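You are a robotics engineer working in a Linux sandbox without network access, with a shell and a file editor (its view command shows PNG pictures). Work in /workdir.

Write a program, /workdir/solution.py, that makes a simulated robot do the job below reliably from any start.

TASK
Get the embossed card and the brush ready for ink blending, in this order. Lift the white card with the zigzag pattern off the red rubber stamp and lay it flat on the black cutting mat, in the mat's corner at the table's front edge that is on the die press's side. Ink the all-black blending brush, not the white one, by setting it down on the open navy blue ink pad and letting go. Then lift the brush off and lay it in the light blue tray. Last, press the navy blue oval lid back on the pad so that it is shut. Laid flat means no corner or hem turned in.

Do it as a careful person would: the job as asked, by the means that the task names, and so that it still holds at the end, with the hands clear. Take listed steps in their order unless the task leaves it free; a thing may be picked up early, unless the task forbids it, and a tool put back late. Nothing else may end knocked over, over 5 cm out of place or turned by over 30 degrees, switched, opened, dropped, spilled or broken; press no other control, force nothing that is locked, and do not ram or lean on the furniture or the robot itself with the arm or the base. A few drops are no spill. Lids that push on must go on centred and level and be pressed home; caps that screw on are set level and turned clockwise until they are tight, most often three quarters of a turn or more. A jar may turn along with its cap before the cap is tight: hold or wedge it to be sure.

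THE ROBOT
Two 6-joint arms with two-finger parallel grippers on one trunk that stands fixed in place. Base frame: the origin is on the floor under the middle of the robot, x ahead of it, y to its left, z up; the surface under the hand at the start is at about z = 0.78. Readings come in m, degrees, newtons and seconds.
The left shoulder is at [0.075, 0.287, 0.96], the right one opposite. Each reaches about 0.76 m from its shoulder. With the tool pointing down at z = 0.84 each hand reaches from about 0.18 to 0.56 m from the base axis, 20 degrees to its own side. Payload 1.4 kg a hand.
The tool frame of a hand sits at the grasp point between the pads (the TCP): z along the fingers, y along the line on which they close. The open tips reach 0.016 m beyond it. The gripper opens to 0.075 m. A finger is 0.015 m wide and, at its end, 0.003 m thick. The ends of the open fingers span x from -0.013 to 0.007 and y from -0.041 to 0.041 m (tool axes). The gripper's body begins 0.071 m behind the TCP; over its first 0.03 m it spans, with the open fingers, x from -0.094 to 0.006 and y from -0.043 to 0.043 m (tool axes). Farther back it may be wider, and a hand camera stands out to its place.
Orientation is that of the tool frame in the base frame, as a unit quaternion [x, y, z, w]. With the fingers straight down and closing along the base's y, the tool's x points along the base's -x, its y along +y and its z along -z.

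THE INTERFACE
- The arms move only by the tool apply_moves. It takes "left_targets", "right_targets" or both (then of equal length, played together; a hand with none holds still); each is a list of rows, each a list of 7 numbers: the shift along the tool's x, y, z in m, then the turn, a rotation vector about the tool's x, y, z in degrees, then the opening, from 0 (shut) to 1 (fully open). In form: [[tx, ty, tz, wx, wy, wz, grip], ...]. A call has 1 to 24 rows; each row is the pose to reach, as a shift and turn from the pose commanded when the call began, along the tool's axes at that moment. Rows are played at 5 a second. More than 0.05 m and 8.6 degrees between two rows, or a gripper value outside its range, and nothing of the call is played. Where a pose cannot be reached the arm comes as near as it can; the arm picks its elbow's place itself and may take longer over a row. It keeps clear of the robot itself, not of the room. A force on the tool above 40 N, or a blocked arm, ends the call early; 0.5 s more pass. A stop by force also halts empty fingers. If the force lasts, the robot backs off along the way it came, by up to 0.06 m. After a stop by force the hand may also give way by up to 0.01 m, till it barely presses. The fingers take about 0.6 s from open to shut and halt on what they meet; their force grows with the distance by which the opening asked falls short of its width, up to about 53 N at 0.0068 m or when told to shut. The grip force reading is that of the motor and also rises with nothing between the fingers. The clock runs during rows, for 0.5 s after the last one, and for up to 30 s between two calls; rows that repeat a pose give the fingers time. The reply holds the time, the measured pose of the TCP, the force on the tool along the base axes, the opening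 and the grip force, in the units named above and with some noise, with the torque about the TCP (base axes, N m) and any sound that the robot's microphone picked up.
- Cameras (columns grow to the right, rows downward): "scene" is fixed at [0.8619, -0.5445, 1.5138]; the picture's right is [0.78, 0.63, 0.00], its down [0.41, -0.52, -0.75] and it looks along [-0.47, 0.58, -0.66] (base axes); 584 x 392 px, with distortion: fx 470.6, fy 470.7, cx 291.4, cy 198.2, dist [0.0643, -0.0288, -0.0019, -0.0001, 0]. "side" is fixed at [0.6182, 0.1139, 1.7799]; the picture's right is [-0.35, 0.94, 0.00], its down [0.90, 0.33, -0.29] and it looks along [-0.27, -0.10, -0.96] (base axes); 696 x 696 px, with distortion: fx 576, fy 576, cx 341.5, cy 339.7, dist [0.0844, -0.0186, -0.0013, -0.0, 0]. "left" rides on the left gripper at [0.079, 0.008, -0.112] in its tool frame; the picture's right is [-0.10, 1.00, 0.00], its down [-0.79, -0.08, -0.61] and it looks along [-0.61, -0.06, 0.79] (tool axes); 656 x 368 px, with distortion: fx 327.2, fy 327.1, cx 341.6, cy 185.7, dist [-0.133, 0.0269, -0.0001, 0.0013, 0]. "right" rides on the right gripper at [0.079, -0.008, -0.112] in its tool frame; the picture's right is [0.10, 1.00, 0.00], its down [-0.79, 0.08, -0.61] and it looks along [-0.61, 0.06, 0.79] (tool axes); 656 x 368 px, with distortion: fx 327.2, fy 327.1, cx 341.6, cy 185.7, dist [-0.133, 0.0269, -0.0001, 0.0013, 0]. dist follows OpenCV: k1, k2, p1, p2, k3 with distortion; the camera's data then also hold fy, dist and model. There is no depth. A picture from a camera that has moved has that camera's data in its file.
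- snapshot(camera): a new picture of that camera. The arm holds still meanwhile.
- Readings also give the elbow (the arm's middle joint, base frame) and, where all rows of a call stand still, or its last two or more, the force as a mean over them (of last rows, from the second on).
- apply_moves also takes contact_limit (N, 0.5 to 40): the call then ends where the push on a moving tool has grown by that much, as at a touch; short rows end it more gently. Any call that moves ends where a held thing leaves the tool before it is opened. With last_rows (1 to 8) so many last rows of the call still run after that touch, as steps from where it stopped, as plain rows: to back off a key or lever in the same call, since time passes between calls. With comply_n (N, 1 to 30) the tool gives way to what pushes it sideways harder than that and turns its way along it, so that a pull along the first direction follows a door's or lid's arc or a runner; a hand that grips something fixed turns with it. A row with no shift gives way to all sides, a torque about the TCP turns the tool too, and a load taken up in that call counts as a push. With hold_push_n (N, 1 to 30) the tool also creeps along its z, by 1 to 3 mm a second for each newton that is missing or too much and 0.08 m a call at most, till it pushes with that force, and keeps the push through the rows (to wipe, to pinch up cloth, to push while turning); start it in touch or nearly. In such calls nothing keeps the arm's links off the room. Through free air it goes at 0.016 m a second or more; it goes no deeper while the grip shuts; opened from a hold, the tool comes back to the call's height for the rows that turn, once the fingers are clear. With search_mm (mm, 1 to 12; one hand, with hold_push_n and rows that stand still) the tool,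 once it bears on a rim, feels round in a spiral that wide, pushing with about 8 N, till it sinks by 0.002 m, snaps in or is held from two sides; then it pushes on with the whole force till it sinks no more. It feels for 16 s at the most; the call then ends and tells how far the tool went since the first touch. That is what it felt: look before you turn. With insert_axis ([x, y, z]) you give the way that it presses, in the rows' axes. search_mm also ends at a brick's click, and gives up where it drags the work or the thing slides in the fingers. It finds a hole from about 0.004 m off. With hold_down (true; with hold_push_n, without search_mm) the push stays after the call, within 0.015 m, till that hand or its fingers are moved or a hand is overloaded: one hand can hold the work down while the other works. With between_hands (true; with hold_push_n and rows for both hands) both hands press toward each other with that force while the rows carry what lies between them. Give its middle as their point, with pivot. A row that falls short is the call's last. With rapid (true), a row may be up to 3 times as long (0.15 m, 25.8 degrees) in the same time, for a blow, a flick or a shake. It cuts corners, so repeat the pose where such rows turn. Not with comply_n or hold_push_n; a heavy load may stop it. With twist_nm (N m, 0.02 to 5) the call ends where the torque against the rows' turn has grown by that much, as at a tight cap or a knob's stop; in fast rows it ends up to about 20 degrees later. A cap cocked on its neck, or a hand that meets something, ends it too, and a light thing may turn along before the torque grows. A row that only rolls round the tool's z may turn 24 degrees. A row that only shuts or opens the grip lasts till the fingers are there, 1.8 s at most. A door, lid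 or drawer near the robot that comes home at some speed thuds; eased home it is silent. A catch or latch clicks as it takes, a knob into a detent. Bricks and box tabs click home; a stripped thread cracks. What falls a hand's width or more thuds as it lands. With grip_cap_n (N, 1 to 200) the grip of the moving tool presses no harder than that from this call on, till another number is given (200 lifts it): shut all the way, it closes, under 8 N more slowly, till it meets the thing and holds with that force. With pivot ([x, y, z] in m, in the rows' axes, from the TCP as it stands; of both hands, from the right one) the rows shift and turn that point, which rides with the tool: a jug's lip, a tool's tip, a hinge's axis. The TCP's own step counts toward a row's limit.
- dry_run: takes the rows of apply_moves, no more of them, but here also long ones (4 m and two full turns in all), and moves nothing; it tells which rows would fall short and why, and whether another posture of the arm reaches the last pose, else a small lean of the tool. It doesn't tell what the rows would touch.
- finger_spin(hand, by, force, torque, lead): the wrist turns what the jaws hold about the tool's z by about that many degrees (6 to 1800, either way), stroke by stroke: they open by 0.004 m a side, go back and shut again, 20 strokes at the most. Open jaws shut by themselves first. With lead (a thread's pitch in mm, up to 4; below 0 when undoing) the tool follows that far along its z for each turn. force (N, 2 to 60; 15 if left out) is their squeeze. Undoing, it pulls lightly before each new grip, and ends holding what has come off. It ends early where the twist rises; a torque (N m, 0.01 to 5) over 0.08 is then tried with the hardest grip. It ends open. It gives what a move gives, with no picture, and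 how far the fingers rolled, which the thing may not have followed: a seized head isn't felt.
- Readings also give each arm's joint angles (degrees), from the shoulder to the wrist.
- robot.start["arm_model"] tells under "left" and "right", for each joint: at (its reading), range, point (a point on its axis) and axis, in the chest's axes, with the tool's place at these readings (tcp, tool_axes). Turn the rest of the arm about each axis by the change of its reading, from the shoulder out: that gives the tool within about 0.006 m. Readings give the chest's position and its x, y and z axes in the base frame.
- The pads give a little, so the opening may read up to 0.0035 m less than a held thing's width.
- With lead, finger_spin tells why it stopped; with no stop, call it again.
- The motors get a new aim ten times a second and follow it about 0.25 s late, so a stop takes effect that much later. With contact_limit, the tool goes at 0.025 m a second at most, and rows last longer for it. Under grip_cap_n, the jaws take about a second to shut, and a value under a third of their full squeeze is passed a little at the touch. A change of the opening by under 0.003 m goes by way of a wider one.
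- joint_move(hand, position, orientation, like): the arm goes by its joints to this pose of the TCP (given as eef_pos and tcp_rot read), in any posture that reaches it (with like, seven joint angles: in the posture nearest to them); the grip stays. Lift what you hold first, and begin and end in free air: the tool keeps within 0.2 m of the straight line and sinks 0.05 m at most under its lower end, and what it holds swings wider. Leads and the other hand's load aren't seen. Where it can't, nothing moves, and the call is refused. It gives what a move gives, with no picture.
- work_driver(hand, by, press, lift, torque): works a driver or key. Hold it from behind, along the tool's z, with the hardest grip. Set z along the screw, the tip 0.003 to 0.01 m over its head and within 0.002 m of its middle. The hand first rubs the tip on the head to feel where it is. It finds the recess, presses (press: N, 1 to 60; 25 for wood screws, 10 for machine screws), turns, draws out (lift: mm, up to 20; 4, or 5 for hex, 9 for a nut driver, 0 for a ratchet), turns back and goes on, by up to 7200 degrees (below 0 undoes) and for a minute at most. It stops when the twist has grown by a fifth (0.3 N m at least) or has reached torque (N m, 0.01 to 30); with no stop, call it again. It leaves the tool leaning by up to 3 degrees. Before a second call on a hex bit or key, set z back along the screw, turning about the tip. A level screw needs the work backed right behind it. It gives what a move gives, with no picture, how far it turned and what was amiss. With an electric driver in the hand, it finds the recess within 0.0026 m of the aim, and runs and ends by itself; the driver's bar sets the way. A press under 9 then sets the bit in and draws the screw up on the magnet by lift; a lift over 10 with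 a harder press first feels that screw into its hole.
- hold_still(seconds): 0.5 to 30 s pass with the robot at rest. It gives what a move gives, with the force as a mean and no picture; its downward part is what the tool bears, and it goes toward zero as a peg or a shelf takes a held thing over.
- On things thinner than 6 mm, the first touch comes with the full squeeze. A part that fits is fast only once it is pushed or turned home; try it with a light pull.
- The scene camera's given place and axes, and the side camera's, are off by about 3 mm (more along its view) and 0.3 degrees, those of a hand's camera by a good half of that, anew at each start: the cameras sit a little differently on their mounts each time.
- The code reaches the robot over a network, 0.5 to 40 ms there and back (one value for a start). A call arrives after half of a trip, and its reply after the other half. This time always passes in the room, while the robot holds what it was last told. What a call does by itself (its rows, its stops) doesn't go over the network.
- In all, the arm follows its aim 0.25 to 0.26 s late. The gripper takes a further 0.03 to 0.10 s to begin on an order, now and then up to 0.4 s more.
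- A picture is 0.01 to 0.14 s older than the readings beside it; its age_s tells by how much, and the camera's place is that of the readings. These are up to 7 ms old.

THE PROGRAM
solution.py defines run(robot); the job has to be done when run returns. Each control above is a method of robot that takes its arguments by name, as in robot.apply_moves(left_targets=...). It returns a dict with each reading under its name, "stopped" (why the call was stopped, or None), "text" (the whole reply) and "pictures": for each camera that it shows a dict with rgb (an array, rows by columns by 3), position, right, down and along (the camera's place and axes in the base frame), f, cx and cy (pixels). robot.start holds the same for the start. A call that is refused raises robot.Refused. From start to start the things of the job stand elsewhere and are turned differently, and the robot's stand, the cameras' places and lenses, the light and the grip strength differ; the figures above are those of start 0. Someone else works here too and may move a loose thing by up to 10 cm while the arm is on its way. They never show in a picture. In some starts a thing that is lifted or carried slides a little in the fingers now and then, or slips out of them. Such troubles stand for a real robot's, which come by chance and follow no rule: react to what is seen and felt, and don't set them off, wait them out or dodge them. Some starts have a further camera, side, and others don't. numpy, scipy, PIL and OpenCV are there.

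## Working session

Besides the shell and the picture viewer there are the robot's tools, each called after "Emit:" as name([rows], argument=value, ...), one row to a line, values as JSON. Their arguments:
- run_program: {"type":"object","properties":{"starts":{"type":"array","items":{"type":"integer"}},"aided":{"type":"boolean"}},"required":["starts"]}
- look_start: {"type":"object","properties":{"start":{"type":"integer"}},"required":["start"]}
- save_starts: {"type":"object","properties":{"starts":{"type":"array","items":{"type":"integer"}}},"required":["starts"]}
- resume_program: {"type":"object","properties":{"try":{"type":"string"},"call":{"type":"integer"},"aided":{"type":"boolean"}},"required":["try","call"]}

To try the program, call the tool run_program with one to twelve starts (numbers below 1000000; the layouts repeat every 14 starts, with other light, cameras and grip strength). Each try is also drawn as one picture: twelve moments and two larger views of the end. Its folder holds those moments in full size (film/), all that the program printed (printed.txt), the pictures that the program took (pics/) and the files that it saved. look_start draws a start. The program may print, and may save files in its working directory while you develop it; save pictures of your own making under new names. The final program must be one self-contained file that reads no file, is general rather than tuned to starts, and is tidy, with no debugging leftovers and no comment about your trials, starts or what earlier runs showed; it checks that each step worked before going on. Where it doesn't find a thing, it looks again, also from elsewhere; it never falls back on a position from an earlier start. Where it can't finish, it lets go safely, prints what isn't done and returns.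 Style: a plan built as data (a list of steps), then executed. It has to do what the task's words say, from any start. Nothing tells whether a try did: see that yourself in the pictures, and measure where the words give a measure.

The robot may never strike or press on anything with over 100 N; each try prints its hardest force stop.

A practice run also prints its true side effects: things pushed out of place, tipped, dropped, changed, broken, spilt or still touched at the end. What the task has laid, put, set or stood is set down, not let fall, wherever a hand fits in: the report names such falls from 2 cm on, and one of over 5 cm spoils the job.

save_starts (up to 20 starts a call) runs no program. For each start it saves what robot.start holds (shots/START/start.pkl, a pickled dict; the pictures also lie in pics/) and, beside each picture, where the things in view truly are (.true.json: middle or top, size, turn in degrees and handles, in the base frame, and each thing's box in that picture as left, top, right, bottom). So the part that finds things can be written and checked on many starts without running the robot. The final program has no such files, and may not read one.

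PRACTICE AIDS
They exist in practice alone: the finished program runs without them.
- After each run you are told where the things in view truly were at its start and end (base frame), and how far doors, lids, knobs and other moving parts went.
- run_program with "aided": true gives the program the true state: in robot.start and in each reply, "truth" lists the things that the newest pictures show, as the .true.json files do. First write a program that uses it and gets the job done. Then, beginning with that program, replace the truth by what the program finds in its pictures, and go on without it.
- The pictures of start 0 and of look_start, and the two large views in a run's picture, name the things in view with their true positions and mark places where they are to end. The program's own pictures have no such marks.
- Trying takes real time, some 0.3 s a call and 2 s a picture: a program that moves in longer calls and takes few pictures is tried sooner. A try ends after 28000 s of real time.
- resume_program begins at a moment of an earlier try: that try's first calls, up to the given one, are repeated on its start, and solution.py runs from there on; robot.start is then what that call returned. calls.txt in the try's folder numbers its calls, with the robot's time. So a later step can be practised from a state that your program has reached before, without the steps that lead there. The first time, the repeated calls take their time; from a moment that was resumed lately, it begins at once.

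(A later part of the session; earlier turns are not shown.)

```bash
cd /workdir; cat src/g_carry.py src/h_plan.py
```

```text
# ---------------------------------------------------------------------------- the brush and the lid

CARRY_Z = TABLE_Z + 0.036       # of a carried thing's foot: over the tray's rim, yet no long fall
HOVER = 0.035                   # of the open hand, over the pose in which it grasps


def aloft(T):
    return flat(*T[:2, 3], CARRY_Z, yaw_of(T))


@dataclass
class Handling:
    """How a thing is held: from above, the fingers closing across its length."""
    thing: Thing
    point: tuple        # the point of it that comes between the fingers
    depth: float        # how far the fingertips reach beyond that point
    opening: float
    widths: tuple       # what the gripper may read when it holds the thing
    squeeze: float
    leans: range        # the directions, in degrees from its length, in which the hand may lean
    within: float       # how exactly it is set down
    push: float         # how hard it is pushed down before it is let go

    def holds(self, arm):
        return self.widths[0] < arm.reading("width") < self.widths[1]

    def is_possible(self, arm, T, grasp, margin=0.0):
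        """Whether the arm can hold the thing in this pose and over it, its bulk well off the table."""
        hand = hand_points(self.opening)
        lowest = apply(T @ grasp, hand[hand[:, 2] < -0.04])[:, 2].min()
        goals = aloft(T) @ grasp, T @ grasp, shift(z=HOVER) @ T @ grasp
        return lowest > TABLE_Z + 0.029 and arm.reaches(*goals, margin=margin, opening=self.opening)

    def grasps(self):
        """Tool poses in the thing's frame, each with a cost."""
        leans = [(0, 0)] + list(product((10, 20, 30), self.leans))
        for (lean, way), flip in product(leans, (0, 1)):
            turn = rot(rot_z(way * DEG)[:, 1] * lean * DEG) @ rot_z(flip * np.pi) @ DOWN
            yield lean / 10 + 0.3 * (1 - flip), pose(turn, self.point) @ shift(z=self.depth - TIP)


BRUSH_HANDLING = Handling(BRUSH, point=BRUSH_NECK, depth=0.009, opening=0.036,
                          widths=(0.002, 0.02), squeeze=200, leans=range(0, 360, 45),
                          within=0.002, push=0)
FALLEN_HANDLING = replace(BRUSH_HANDLING, point=(BRUSH_NECK[0], 0, 0.008), depth=0.008, opening=0.028)
LID_HANDLING = Handling(LID, point=(0, 0, 0.007), depth=0.004, opening=FULL_OPENING,
                        widths=(0.06, 0.072), squeeze=25, leans=range(0, 360, 180),
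                        within=0.0006, push=19)


def brush_on_pad(bench):
    """Poses, with costs, that put the bristles on the felt's middle and the handle along the pad."""
    def lying(turn):
        return bench.find(PAD) @ flat(0, 0, FELT_HEIGHT, turn * DEG) @ shift(0.004) @ ON_ITS_HEEL

    return [(abs(askew) / 12 + 200 * bench.crowding(BRUSH, lying(askew + end), (LID, TRAY)), lying(askew + end))
            for askew in (0, 15, -15, 30, -30, 50, -50, 75, -75) for end in (0, 180)]


def brush_in_tray(bench):
    return [(cost, bench.find(TRAY) @ flat(0, 0, TRAY_FLOOR, (sign * askew + end) * DEG))
            for askew, cost in ((27, 0), (15, 1), (37, 1.5), (4, 2)) for sign in (1, -1) for end in (0, 180)]


def lid_on_pad(bench):
    return [(0, bench.find(PAD) @ flat(0, 0, LID_SEAT, end)) for end in (0, np.pi)]


def choose_grasp(bench, handling, targets):
    """The arm, grasp and target that make the easiest transfer."""
    source = bench.places[handling.thing]
    for margin in (6 * DEG, DEG):
        options = [(cost + extra + 10 * max(0, arm.distance(source[:3, 3]) - 0.45, arm.distance(T[:3, 3]) - 0.45),
                    arm, grasp, T) for arm in bench.body.arms for cost, grasp in handling.grasps()
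                   if handling.is_possible(arm, source, grasp, margin) for extra, T in targets]
        for _, arm, grasp, target in sorted(options, key=lambda option: option[0]):
            if handling.is_possible(arm, target, grasp, margin):
                TRACE('grasp', arm.side, round(_, 2), margin / DEG, grasp[:3, 2].round(2), grasp[0, 0].round(1))
                return arm, grasp, target
    bench.forget(handling.thing)
    raise NoGrasp(f"no arm can take the {handling.thing.name} to its place")


def pick_up(bench, arm, handling, grasp):
    thing, roll = handling.thing, bench.rolls[handling.thing]

    def check_grasp():
        if abs(wrap(bench.rolls[thing] - roll, 360)) > 60 or not handling.is_possible(arm, bench.places[thing], grasp):
            raise StepFailed(f"the {thing.name} needs another grasp than was planned")

    bench.inspect(arm, thing, (bench.places[thing] @ grasp)[:3, :3])
    check_grasp()
    arm.opening = handling.opening
    arm.travel(shift(z=HOVER) @ bench.places[thing] @ grasp)
    arm.settle(shift(z=0.02) @ bench.places[thing] @ grasp, 0.0015, tries=3)
    off = bench.measure(arm.look(), thing)
    if off is None or off > 0.012:
        raise StepFailed(f"the {thing.name} is not under the hand")
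    check_grasp()
    goal = bench.places[thing] @ grasp
    arm.settle(shift(z=0.013) @ goal, 0.001, tries=5)
    arm.settle(shift(z=0.006) @ goal, 0.0015, tries=2)
    if arm.settle(goal, 0.001, tries=4)[2] < -0.005 and thing is LID:
        raise StepFailed("a finger came down on the lid")
    arm.grip(0, grip_cap_n=handling.squeeze)
    TRACE('width', arm.reading('width'))
    if not handling.holds(arm):
        arm.release(handling.opening)
        raise StepFailed(f"the fingers missed the {thing.name}")
    arm.taken_at = goal, handling.opening
    arm.settle(shift(z=0.012) @ goal, tries=1)
    arm.settle(aloft(bench.places[thing]) @ grasp, 0.003, tries=2)


def carry(bench, arm, grasp, goal):
    """Take the held thing level and low to a pose, turning the way the wrist can and off the mat."""
    start = arm.tool() @ inverse(grasp)
    halfway = arm.chain((arm.joints() + arm.aim(goal @ grasp)) / 2)[0] @ inverse(grasp)
    local = inverse(bench.places[MAT]) @ flat(*(start + goal)[:2, 3] / 2, CARRY_Z, yaw_of(halfway))
    if apart(start, goal) > 0.15:
        local[0, 3] = min(local[0, 3], -MAT_SIZE[0] / 2 - 0.11)
    halfway = bench.places[MAT] @ local @ grasp
    if arm.reaches(halfway):
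        arm.move(halfway, goal @ grasp, pace=0.015)
    else:
        arm.swing(goal @ grasp, pace=0.015)


def look_past(bench, arm, handling, grasp):
    """A picture with the held thing masked out, and the grasp as it is now: things slide."""
    if not handling.holds(arm):
        raise StepFailed(f"the {handling.thing.name} has slipped out")
    view, tool, held = arm.look(), arm.tool(), shape(handling.thing, bench.rolls[handling.thing])
    T, matched, *_ = fit([view], held, tool @ inverse(grasp), (24, 12, 6, 4), IN_HAND)
    if handling.thing is LID:
        T, matched, *_ = fit([view], LID_RING, T, (7, 4), IN_HAND)
    TRACE('in hand', round(matched, 2), ERR(handling.thing, T), 'change', (difference(inverse(tool) @ T, inverse(grasp)) * [1000, 1000, 1000, 57, 57, 57]).round(1))
    view.hide(held.placed(T), margin=5)
    return view, inverse(T) @ tool if matched > 0.8 else grasp


def sight_target(bench, arm, handling, grasp, base, targets, target):
    """Look past the held thing at where it is to go, and follow if that has been moved."""
    for _ in range(5):
        lookouts = [aloft(target) @ shift(y=aside) for aside in (0.08, -0.08)]
        lookouts.sort(key=lambda T: (max(0.015, bench.crowding(handling.thing, T)), apart(T, arm.tool())))
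        off = None
        for lookout in lookouts + [aloft(target)]:
            if off is None and arm.reaches(lookout @ grasp):
                carry(bench, arm, grasp, lookout)
                view, grasp = look_past(bench, arm, handling, grasp)
                off = bench.measure(view, base)
        if off is None:
            raise TargetUnseen(f"the {base.name} is not to be seen past the hand")
        ranked = sorted(targets(bench), key=lambda t: t[0] + 10 * abs(wrap(yaw_of(t[1]) - yaw_of(target))))
        target = next((T for _, T in ranked if handling.is_possible(arm, T, grasp)), None)
        if target is None:
            raise StepFailed(f"the {base.name} is out of reach with this grasp")
        if off < 0.012:
            carry(bench, arm, grasp, aloft(target))
            arm.settle(shift(z=0.011) @ target @ grasp, 2 * handling.within, tries=4)
            view, grasp = look_past(bench, arm, handling, grasp)
            known = bench.places[base]
            if (bench.measure(view, base) or 0) < 0.012:
                bench.places[base] = known
                return grasp, target
            arm.move(aloft(target) @ grasp)
    raise StepFailed(f"the {base.name} does not stay put")


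def lower(arm, goal, within):
    """Come straight down on a pose, and do it over if the joints' friction leads the hand astray."""
    for _ in range(3):
        arm.settle(shift(z=0.005) @ goal, within)
        if np.hypot(*arm.settle(goal, 2 * within, tries=2)[:2]) < 2 * within:
            return


def push_home(arm, most):
    """Push straight down, harder and harder, up to a force or till a little after a snap."""
    start = arm.command
    for depth in np.arange(0.008, 0.11, 0.005):     # the soft joints turn depth into force
        arm.play(arm.line_to(shift(z=-depth) @ start, 0.003))
        TRACE('press', round(depth, 3), arm.reading('contact_force'), arm.tool()[:3, 3].round(4))
        if arm.reading("contact_force")[2] > (16 if arm.body.heard_snap else most):
            break
    arm.play(arm.line_to(shift(z=-0.004) @ start, 0.008))


def transfer(bench, handling, base, targets):
    """Pick a thing up, set it down on a base and let go. Gives the arm and its picture of the result."""
    thing = handling.thing
    bench.find(thing)
    arm, grasp, target = choose_grasp(bench, handling, targets(bench))
    if apart(bench.places[thing], target) > 0.06:
        bench.inspect(arm, base, (target @ grasp)[:3, :3])
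    pick_up(bench, arm, handling, grasp)
    try:
        grasp, target = sight_target(bench, arm, handling, grasp, base, targets, target)
        lower(arm, target @ grasp, handling.within)
    except StepFailed:
        if not handling.holds(arm):
            bench.places[thing] = bench.resting(thing, arm.tool() @ inverse(grasp))
        raise
    TRACE('set', ERR(thing, target, arm), ERR(base, bench.places[base]))
    bench.places[thing], arm.taken_at = target, (target @ grasp, handling.opening)
    if handling.push:
        push_home(arm, handling.push)
    arm.release(handling.opening)
    view = bench.inspect(arm, thing, (target @ grasp)[:3, :3])
    view.hide(bench.solids(thing), margin=3)
    return arm, view


def roll_brush_back(bench):
    """Lay a fallen brush down in a free place, rolled toward upright as far as the hand can lean."""
    roll = bench.rolls[BRUSH]
    turn = rolled(roll - 58 * np.sign(roll)) @ inverse(rolled(roll))
    targets = [(cost, T @ turn) for cost, T in bench.free_places(BRUSH, (PAD, LID, TRAY))]
    arm, grasp, target = choose_grasp(bench, FALLEN_HANDLING, targets)
    pick_up(bench, arm, FALLEN_HANDLING, grasp)
    carry(bench, arm, grasp, aloft(target))
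    arm.move(shift(z=0.02) @ target @ grasp, pace=0.015)
    lower(arm, target @ grasp, FALLEN_HANDLING.within)
    bench.places[BRUSH], bench.rolls[BRUSH] = target @ inverse(turn), 0
    arm.release(FALLEN_HANDLING.opening)
    bench.inspect(arm, BRUSH, (bench.places[BRUSH] @ grasp)[:3, :3])


def ink_brush(bench):
    bench.find(BRUSH)
    for _ in range(4):
        if bench.rolls[BRUSH]:
            roll_brush_back(bench)
    if bench.rolls[BRUSH]:
        raise StepFailed("the brush does not come to stand on its bristles")
    _, view = transfer(bench, BRUSH_HANDLING, PAD, brush_on_pad)
    seen = bench.measure(view, PAD) is not None
    heel = apply(inverse(bench.places[PAD]) @ bench.places[BRUSH], [BRUSH_HEEL, 0, 0])
    TRACE('heel', heel)
    if not seen or bench.rolls[BRUSH] or np.hypot(*heel[:2]) > 0.016:
        raise StepFailed("the bristles are not on the middle of the felt")


def put_brush_away(bench):
    bench.find(BRUSH)
    handling = FALLEN_HANDLING if bench.rolls[BRUSH] else BRUSH_HANDLING
    _, view = transfer(bench, handling, TRAY, brush_in_tray)
    seen = bench.measure(view, TRAY) is not None
    points = apply(inverse(bench.places[TRAY]), np.vstack(bench.solids(BRUSH)))
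    TRACE('tray room', (TRAY_INSIDE / 2 - np.abs(points[:, :2])).min())
    if not seen or (np.abs(points[:, :2]) > TRAY_INSIDE / 2 + 0.002).any():
        raise StepFailed("the brush does not lie inside the tray")


def press_lid(bench, arm, most):
    """Push on the lid's middle with the shut fingers."""
    middle = apply(bench.places[LID], [0, 0, LID_HEIGHT])
    tops = [pose(slanted(arm.heading(middle), slope * DEG, 0), middle) @ shift(z=-TIP)
            for slope in (90, 80, 70, 60)]
    top = next((T for T in tops if arm.reaches(T, shift(z=0.03) @ T)), tops[-1])
    arm.grip(0)
    arm.travel(shift(z=0.03) @ top)
    arm.settle(shift(z=0.005) @ top, 0.001, tries=4)
    push_home(arm, most)
    arm.move(shift(z=0.03) @ top)


def draw_lid_out(bench):
    """Slide the lid away from the robot's stand, which leaves the open hand no room."""
    arm = bench.body.nearest(bench.find(LID))
    bench.inspect(arm, LID)
    goals = [T for _, T in bench.free_places(LID, (PAD, TRAY)) if T[0, 3] > STAND_FRONT + 0.11]
    if not any(slide(bench, arm, LID, goal) for goal in goals[:8]):
        raise StepFailed("the lid is out of reach")


def shut_pad(bench):
    def lid_offset():
        return apart(bench.find(LID), bench.find(PAD))

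    bench.body.heard_snap = False
    was_on = lid_offset() < 0.015
    try:
        arm, _ = transfer(bench, LID_HANDLING, PAD, lid_on_pad)
    except NoGrasp:
        draw_lid_out(bench)
        raise
    except TargetUnseen:
        if not was_on:
            raise
        arm = next(arm for arm in bench.body.arms if arm.taken_at)
        arm.recover()       # the pad has come up with the lid, so that holds already
        bench.inspect(arm, LID)
        press_lid(bench, arm, 32)
        return
    if not bench.body.heard_snap and lid_offset() < 0.008:
        press_lid(bench, arm, 23)
    TRACE('pressed', ERR(LID, bench.places[LID], arm), ERR(PAD, bench.places[PAD]))
    if not bench.body.heard_snap:
        raise StepFailed("the lid did not snap home")


# ---------------------------------------------------------------------------- the plan

@dataclass
class Step:
    """A piece of the job. Its action checks its own result and raises StepFailed if it is amiss."""
    aim: str
    action: Callable
    attempts: int


PLAN = [
    Step("find the cutting mat", find_mat, 2),
    Step("find the die press's side of the mat", find_press_side, 2),
    Step("lift the card off the stamp and lay it on the mat", move_card, 6),
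    Step("have the card lie flat in the mat's corner", square_card, 4),
    Step("set the black brush down on the ink pad", ink_brush, 8),
    Step("lay the brush in the tray", put_brush_away, 8),
    Step("press the lid on the ink pad", shut_pad, 8),
    Step("see that the card still lies in the corner", square_card, 2),
]


def on_both_arms(bench, action):
    for arm in bench.body.arms:
        try:
            action(arm)
        except (StepFailed, bench.body.robot.Refused) as trouble:
            print(f"While getting clear: {trouble}")


def carry_out(bench, step):
    for _ in range(step.attempts):
        try:
            TRACE('STEP', step.aim, bench.body.readings['time_s'])
            step.action(bench)
            return True
        except (StepFailed, bench.body.robot.Refused) as trouble:
            print(f"Trying to {step.aim}: {trouble}")
            TRACE('FAILED', trouble)
            on_both_arms(bench, Arm.recover)
    return False


def run(robot):
    bench = Bench(robot)
    left_to_do = list(PLAN)
    while left_to_do and carry_out(bench, left_to_do[0]):
        left_to_do.pop(0)
    on_both_arms(bench, Arm.park)
    print("Not done: " + "; ".join(step.aim for step in left_to_do) if left_to_do else "All done.")
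```

```bash
cd /workdir; cat src/d_arm.py
```

```text
# ---------------------------------------------------------------------------- arms

JOINTS = [0, 1, 3, 4, 5, 6]                             # the listed joints that really turn
LINK_MASSES = np.array([1.2, 0.9, 0.45, 0.4, 0.6])      # rough, for the sag under gravity
USUAL_SAG = np.array([0, 0.06, 0.06, 0.5, 0.3, 0.1]) * DEG
FRICTION_LAG = np.array([0.33, 0.7, 0.3, 0.18, 0.27, 0.27]) * DEG
FREE_PLAY = 0.16 * DEG      # either way, of the first joint; weight takes up that of the others

# The unknowns of an arm's reading error, and how large each is expected to be.
OFFSET, SAG, DRIFT, MOUNT, GRID = (slice(0, 6), slice(6, 12), slice(12, 15), slice(15, 18),
                                   slice(18, 21))
ERROR_SIZE = np.r_[np.array([0.4, 0.6, 0.6, 4, 4, 4]) * DEG,
                   np.array([0.01, 0.05, 0.1, 0.2, 0.3, 0.2]) * DEG,
                   [0.003] * 3, [0.0015] * 3, 0.02, 0.02, 0.5 * DEG]


def hand_solids(opening):
    """The gripper as convex solids in the tool frame: body, finger carriages and fingers."""
    half = opening / 2
    solids = [box((-0.094, 0.006), (-0.046, 0.046), (-0.062, -0.09))]
    for s in (-1, 1):
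        solids.append(box((-0.08, 0.005), (-s * 0.04, s * (half + 0.022)), (-0.056, -0.07)))
        solids.append(np.vstack([box((-0.005, 0.005), (s * half, s * (half + 0.003)), (TIP,)),
                                 box((-0.075, 0.005), (s * half, s * (half + 0.023)),
                                     (-0.048, -0.07))]))
    return solids


@lru_cache
def hand_points(opening):
    """Points all over the gripper and its camera, in the tool frame."""
    solids = hand_solids(opening) + [box((0.06, 0.11), (-0.025, 0.025), (-0.14, -0.099))]
    return np.vstack([np.linspace(a, b, 7) for solid in solids for a, b in combinations(solid, 2)])


def slanted(heading, slope, roll):
    """Tool axes with the fingers pointing along a heading and this far below the level."""
    return rot_z(heading) @ rot([0, slope - np.pi / 2, 0]) @ DOWN @ rot_z(roll)


class Arm:
    """One arm. Goals are true poses; the reading error is taken out on the way to the motors."""

    def __init__(self, body, side):
        self.body, self.side = body, side
        start = body.robot.start
        model = start["arm_model"][side]
        chest = pose(np.array(start["chest axes"]).T, start["chest position"])
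        axes = np.array(model["axis"])[JOINTS] @ chest[:3, :3].T
        self.axes = axes / np.linalg.norm(axes, axis=1, keepdims=True)
        self.pivots = apply(chest, np.array(model["point"])[JOINTS])
        self.home = np.array(model["at"])[JOINTS] * DEG
        self.limits = np.array(model["range"])[JOINTS].T * DEG + [[3 * DEG], [-3 * DEG]]
        self.limits[0, 2] = 24 * DEG        # keeps the elbow bent
        tool_axes = Rotation.from_matrix(np.array(model["tool_axes"]).T).as_matrix()
        self.home_tool = chest @ pose(tool_axes, model["tcp"])
        self.shoulder = self.pivots[0]
        self.outward = np.sign(self.shoulder[1])
        self.mount = None
        self.error = np.zeros(len(ERROR_SIZE))
        self.sightings = []
        self.command = self.read_pose()
        self.swivel = self.motors()[0]      # the first joint's angle, which trails its motor's
        self.lead = np.zeros(6)
        self.stopped = False
        self.barred = []                    # commands that the robot could not follow
        self.opening = self.reading("width")
        self.taken_at = None                # where it took what it holds, and with which opening

    # ---- kinematics

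    def chain(self, q):
        """The tool's pose, the joints' axes and a point on each axis at joint angles q."""
        T, axes, pivots = np.eye(4), [], []
        for axis, pivot, angle in zip(self.axes, self.pivots, q - self.home):
            axes.append(T[:3, :3] @ axis)
            pivots.append(apply(T, pivot))
            turn = rot(axis * angle)
            T = T @ pose(turn, pivot - turn @ pivot)
        return T @ self.home_tool, np.array(axes), np.array(pivots)

    def bent(self, q, error):
        """The angles that the joints truly have when the motors read q."""
        tool, axes, pivots = self.chain(q)
        centres = np.vstack([(pivots[1:5] + pivots[2:6]) / 2, apply(tool, [-0.035, 0, -0.09])])
        borne = np.triu(np.ones((6, 5)), -1) * LINK_MASSES
        moment = borne @ centres - borne.sum(1, keepdims=True) * pivots
        torque = 9.81 * (axes[:, 1] * moment[:, 0] - axes[:, 0] * moment[:, 1])
        return q + error[OFFSET] + (USUAL_SAG + error[SAG]) * torque

    def drift(self, error):
        """The shift that keeps the fingertips within millimetres of their first reading."""
        astray = self.chain(self.bent(self.home, error))[0][:3, 3] - self.home_tool[:3, 3]
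        return shift(*(error[DRIFT] - astray))

    def solve(self, goal, q=None):
        """The motor angles that bring the tool truly to a pose, or None if it is out of reach."""
        goal = inverse(self.drift(self.error)) @ goal
        if q is None:
            heading = self.heading(goal[:3, 3])
            q = np.array([heading * self.axes[0, 2], 0.6, 1.5, 0.8, np.pi / 2, 0])
            tool, axes, _ = self.chain(q)
            q[5] = difference(goal, tool)[3:] @ axes[5]
        sizes = [np.inf] * 4
        for _ in range(25):
            tool, axes, pivots = self.chain(self.bent(q, self.error))
            miss = difference(goal, tool) * [1, 1, 1, 0.2, 0.2, 0.2]
            sizes.append(np.linalg.norm(miss))
            if sizes[-1] < 5e-5:
                return q
            if sizes[-1] > 0.9 * sizes[-4]:
                break
            slope = np.vstack([np.cross(axes, tool[:3, 3] - pivots).T, 0.2 * axes.T])
            step = np.linalg.solve(slope.T @ slope + 1e-5 * np.eye(6), slope.T @ miss)
            q = np.clip(q + step * min(1, 0.5 / np.abs(step).max()), *self.limits)
        return None

    def reaches(self, *goals, margin=0.0, opening=FULL_OPENING):
        """Whether it can take all these poses, clear of the robot and of its joints' limits."""
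        return all(q is not None and self.is_clear(q, margin, opening) for q in map(self.solve, goals))

    def is_clear(self, q, margin, opening):
        command = self.chain(q)[0]
        hand = apply(command, hand_points(opening)).T
        room = 0.025 + 0.15 * margin
        gaps = (np.abs(difference(command, T)) / np.repeat([0.02, 7 * DEG], 3) for T in self.barred)
        return ((np.abs(q - self.limits) >= margin * np.array([1, 1, 3, 1, 1, 1])).all()
                and ((hand[0] > STAND_FRONT + room) | (hand[2] > STAND_TOP)).all()
                and self.distance(hand).min() > 0.03 + room
                and all(gap.max() > 1 for gap in gaps))

    def heading(self, point):
        return np.arctan2(point[1] - self.shoulder[1], point[0] - self.shoulder[0])

    def distance(self, point):
        return np.hypot(point[1] - self.shoulder[1], point[0] - self.shoulder[0])

    # ---- readings

    def reading(self, name):
        return self.body.readings[f"{self.side}_{name}"]

    def read_pose(self):
        return pose(Rotation.from_quat(self.reading("tcp_rot")).as_matrix(), self.reading("eef_pos"))

    def motors(self):
        """The motor angles, sharpened with the finer reading of the tool's place."""
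        q = np.array(self.reading("joint angles"))[JOINTS] * DEG
        tool, axes, pivots = self.chain(q)
        slope = np.cross(axes, tool[:3, 3] - pivots).T
        return q + np.linalg.pinv(slope, 0.02) @ (self.reading("eef_pos") - tool[:3, 3])

    def joints(self):
        """The motor angles less the free play."""
        q = self.motors()
        self.swivel = np.clip(self.swivel, q[0] - FREE_PLAY, q[0] + FREE_PLAY)
        return np.r_[self.swivel, q[1:]]

    def tool(self, q=None):
        """The best estimate of the tool's true pose, now or at motor angles q."""
        q = self.joints() if q is None else q
        return self.drift(self.error) @ self.chain(self.bent(q, self.error))[0]

    def balls(self):
        """The arm as a chain of (centre, radius) balls."""
        tool, _, p = self.chain(self.bent(self.joints(), self.error))
        hand = apply(tool, [[-0.044, 0, -0.08], [-0.044, -0.03, -0.06], [-0.044, 0.03, -0.06],
                            [-0.03, -0.04, -0.04], [0, -0.04, 0], [-0.03, 0.04, -0.04], [0, 0.04, 0],
                            [-0.03, 0, -0.13], [0.085, 0, -0.12], [0, 0, 0]])
        links = [(p[0] - [0, 0, 0.05], p[1], 0.07), (p[1], p[2], 0.065), (p[2], p[3], 0.075),
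                 (p[3], p[4], 0.06), (p[3], hand[0], 0.055), (hand[1], hand[2], 0.06),
                 (hand[3], hand[4], 0.025), (hand[5], hand[6], 0.025), (hand[7], hand[8], 0.025),
                 (hand[0], hand[9], 0.025)]
        return [(centre, radius) for a, b, radius in links for centre in np.linspace(a, b, 10)]

    # ---- seeing

    def look(self, mat=None):
        """A picture from the hand; where it shows the mat's grid, the error model learns from it."""
        view = View(self.body.robot.snapshot(camera=self.side)["pictures"][self.side])
        if self.mount is None:
            self.mount = inverse(self.chain(self.motors())[0]) @ view.pose
        view.pose = self.tool() @ self.camera()
        view.hide([apply(self.tool(), s) for s in hand_solids(self.reading("width"))],
                  self.body.other(self).balls(), margin=5)
        sighting = None if mat is None else locate_on_grid(view, mat)
        if sighting:
            self.learn(self.joints(), mat, *sighting)
            view.pose = self.tool() @ self.camera()
        return view

    def camera(self):
        """The camera's pose in the tool frame."""
        return shift(*self.error[MOUNT]) @ self.mount

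    def learn(self, q, mat, camera, covariance):
        """Refit the reading error to all sightings of the grid so far."""
        play = np.diag(np.r_[0.0008, 0.0008, 0.0005, [0.15 * DEG] * 3] ** 2)
        self.sightings.append((q, camera, np.linalg.inv(np.linalg.cholesky(covariance + play))))

        def misses(error):
            to_grid = flat(*error[GRID][:2], 0, error[GRID][2]) @ inverse(mat) @ self.drift(error)
            mount = shift(*error[MOUNT]) @ self.mount
            return np.array([difference(to_grid @ self.chain(self.bent(angles, error))[0] @ mount, seen)
                             for angles, seen, _ in self.sightings])

        def residuals(error, squares):
            miss = misses(error)
            miss[:, :2] = 0 if squares is None else miss[:, :2] - squares
            scaled = np.concatenate([s[2] @ m for s, m in zip(self.sightings, miss)])
            return np.r_[scaled / (1 + (scaled / 3) ** 2) ** 0.25, error / ERROR_SIZE]

        error = self.error.copy()
        if len(self.sightings) <= 3:
            error = least_squares(residuals, error, x_scale=ERROR_SIZE, args=(None,), max_nfev=12).x
            phase = np.angle(np.exp(2j * np.pi * misses(error)[:, :2] / GRID_PITCH).sum(0))
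            error[GRID][:2] -= phase * GRID_PITCH / (2 * np.pi)
        squares = np.round(misses(error)[:, :2] / GRID_PITCH) * GRID_PITCH
        self.error = least_squares(residuals, error, x_scale=ERROR_SIZE, args=(squares,), max_nfev=8).x

    # ---- moving

    def play(self, commands, **options):
        """Send poses, as the motors read them, with the present opening."""
        for first in range(0, len(commands), 24):
            part = commands[first:first + 24]
            steps = [inverse(self.command) @ T for T in part]
            grip = float(np.clip(self.opening / FULL_OPENING, 0, 1))
            rows = [[*S[:3, 3].tolist(), *(rotvec(S[:3, :3]) / DEG).tolist(), grip] for S in steps]
            reply = self.body.note(self.body.robot.apply_moves(**{f"{self.side}_targets": rows},
                                                               **options))
            self.command = part[-1]
            fell_short = "out of reach" in reply["text"]
            if fell_short:
                self.barred.append(self.command)
            if fell_short or reply["stopped"]:
                self.command, self.lead, self.stopped = self.read_pose(), np.zeros(6), True
                raise StepFailed(f"the {self.side} arm stopped: {reply['stopped'] or 'out of reach'}")

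    def aim(self, goal):
        q = self.solve(goal, self.joints())
        q = self.solve(goal) if q is None else q
        if q is None:
            raise StepFailed(f"the {self.side} arm cannot reach {np.round(goal[:3, 3], 3)}")
        return q

    def line_to(self, command, pace, least=1):
        step = difference(command, self.command)
        count = max(least, np.linalg.norm(step[:3]) / pace, np.linalg.norm(step[3:]) / (4 * pace))
        count = int(np.ceil(count))
        return [between(self.command, command, (i + 1) / count) for i in range(count)]

    def move(self, *goals, pace=0.02):
        """Go in straight lines, without minding the few millimetres that friction leaves."""
        for goal in goals:
            self.lead = np.zeros(6)
            self.play(self.line_to(self.chain(self.aim(goal))[0], pace))

    def swing(self, goal, pace=0.03):
        """Go a long way joint by joint, changing height evenly."""
        start, end = self.joints(), self.aim(goal)
        path = [self.chain(q)[0] for q in np.linspace(start, end, 61)]
        for T, z in zip(path, np.linspace(path[0][2, 3], path[-1][2, 3], 61)):
            T[2, 3] = max(T[2, 3], z)
        commands, last = [], self.command
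        for T, following in zip(path, path[1:]):
            step = difference(following, last)
            if np.linalg.norm(step[:3]) > pace or np.linalg.norm(step[3:]) > 4 * pace:
                commands.append(T)
                last = T
        self.lead = np.zeros(6)
        commands += [path[-1]] * 2
        self.play(self.line_to(commands[0], 0.035) + commands[1:])

    def settle(self, goal, within=0.0007, tries=8):
        """Creep onto a pose: lead each joint by its friction, then trim away what is left."""
        target = self.aim(goal)
        way = np.clip((target - self.joints()) / (0.4 * DEG), -1, 1)
        self.lead = way * FRICTION_LAG + (1 - np.abs(way)) * self.lead
        command, trim = self.chain(target + self.lead)[0], np.zeros(3)
        most = 0.002 + 0.018 * self.distance(goal[:3, 3])
        sweep = np.cross(self.axes[0], goal[:3, 3] - self.shoulder)
        for _ in range(tries):
            self.play(self.line_to(shift(*trim) @ command, 0.005, least=2))
            miss = (goal - self.tool())[:3, 3]
            if np.hypot(*miss[:2]) < within and abs(miss[2]) < 1.4 * within:
                break
            way = np.clip(miss @ sweep / np.linalg.norm(sweep) / within, -1, 1) ** 3
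            slack = way * FREE_PLAY - abs(way) * (self.motors()[0] - self.swivel)
            trim = np.clip(trim + (miss + slack * sweep) * [0.65, 0.65, 1.0], -most, most)
        TRACE('  settle', _, goal[:3, 3].round(4), (miss * 1000).round(1), (trim * 1000).round(1), self.reading('contact_force'))
        return miss

    def grip(self, opening, **options):
        self.opening = opening
        self.play([self.command] * 3, **options)
        return self.reading("width")

    def above(self, goal):
        """A pose at travelling height over this one, drawn in as far as the reach demands."""
        inward = -rot_z(self.heading(goal[:3, 3]))[:, 0]
        lifted = [shift(*inward[:2] * by, max(0, TRAVEL_Z - goal[2, 3])) @ goal
                  for by in (0, 0.02, 0.04, 0.07, -0.03)]
        return next((T for T in lifted if self.solve(T) is not None), None)

    def rise(self):
        lacking = TRAVEL_Z - self.tool()[2, 3]
        if lacking > 0.015:
            goal = self.above(self.tool())
            if goal is None:
                self.play(self.line_to(shift(z=lacking) @ self.command, 0.02))
            else:
                self.move(goal)

    def travel(self, goal):
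        """Go to a pose with the empty hand, over everything on the table."""
        way = difference(goal, self.tool())
        if np.hypot(*way[:2]) > 0.02 or np.linalg.norm(way[3:]) > 15 * DEG:
            self.rise()
            overhead = self.above(goal)
            self.swing(goal if overhead is None else overhead)
            if overhead is None or np.allclose(overhead, goal):
                return
        self.move(goal)

    def park(self):
        """Draw the hand aside, out of the cameras' and the other arm's way."""
        turn = rot_z(self.outward * 55 * DEG)
        goal = pose(turn @ DOWN, np.r_[self.shoulder[:2], TABLE_Z + 0.19] + turn @ [0.2, 0, 0])
        if apart(goal, self.tool()) > 0.03:
            self.travel(goal)

    def release(self, opening):
        """Open the fingers and draw them back along their own length."""
        self.taken_at = None
        self.grip(opening)
        start = self.tool()
        for back in (0.012, 0.035):
            if self.solve(start @ shift(z=-back), self.joints()) is not None:
                self.settle(start @ shift(z=-back), tries=1)

    def recover(self):
        """After a mishap: put back what is held, get clear and take up a known command again."""
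        if self.taken_at and self.grip(0) > 0.0003:
            place, opening = self.taken_at
            self.move(shift(z=place[2, 3] + 0.04 - self.tool()[2, 3]) @ self.tool())
            self.swing(shift(z=0.04) @ place, pace=0.015)
            self.settle(place, tries=3)
            self.release(opening)
        elif self.tool()[2, 3] < TRAVEL_Z - 0.03:
            self.play(self.line_to(self.read_pose() @ shift(z=-0.03), 0.01))
        self.taken_at = None
        self.rise()
        if self.stopped:
            here = self.read_pose()
            self.body.note(self.body.robot.joint_move(
                hand=self.side, position=self.reading("eef_pos"), orientation=self.reading("tcp_rot"),
                like=self.reading("joint angles")))
            self.command, self.stopped = here, False


class Body:
    """The robot: its newest readings, its two arms and its fixed cameras."""

    def __init__(self, robot):
        self.robot = robot
        self.readings = dict(robot.start)
        self.heard_snap = False
        self.arms = [Arm(self, "left"), Arm(self, "right")]
        self.cameras = [name for name in ("side", "scene") if name in robot.start["pictures"]]

    def note(self, reply):
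        self.readings.update(reply)
        sounds = " ".join(line for line in reply["text"].splitlines() if line.startswith("heard"))
        self.heard_snap |= "snap" in sounds or "click" in sounds
        return reply

    def other(self, arm):
        return self.arms[arm is self.arms[0]]

    def nearest(self, T):
        return min(self.arms, key=lambda arm: arm.distance(T[:3, 3]))

    def overview(self):
        views = [View(self.robot.snapshot(camera=name)["pictures"][name]) for name in self.cameras]
        for view in views:
            view.hide(balls=[ball for arm in self.arms for ball in arm.balls()])
        return views
```

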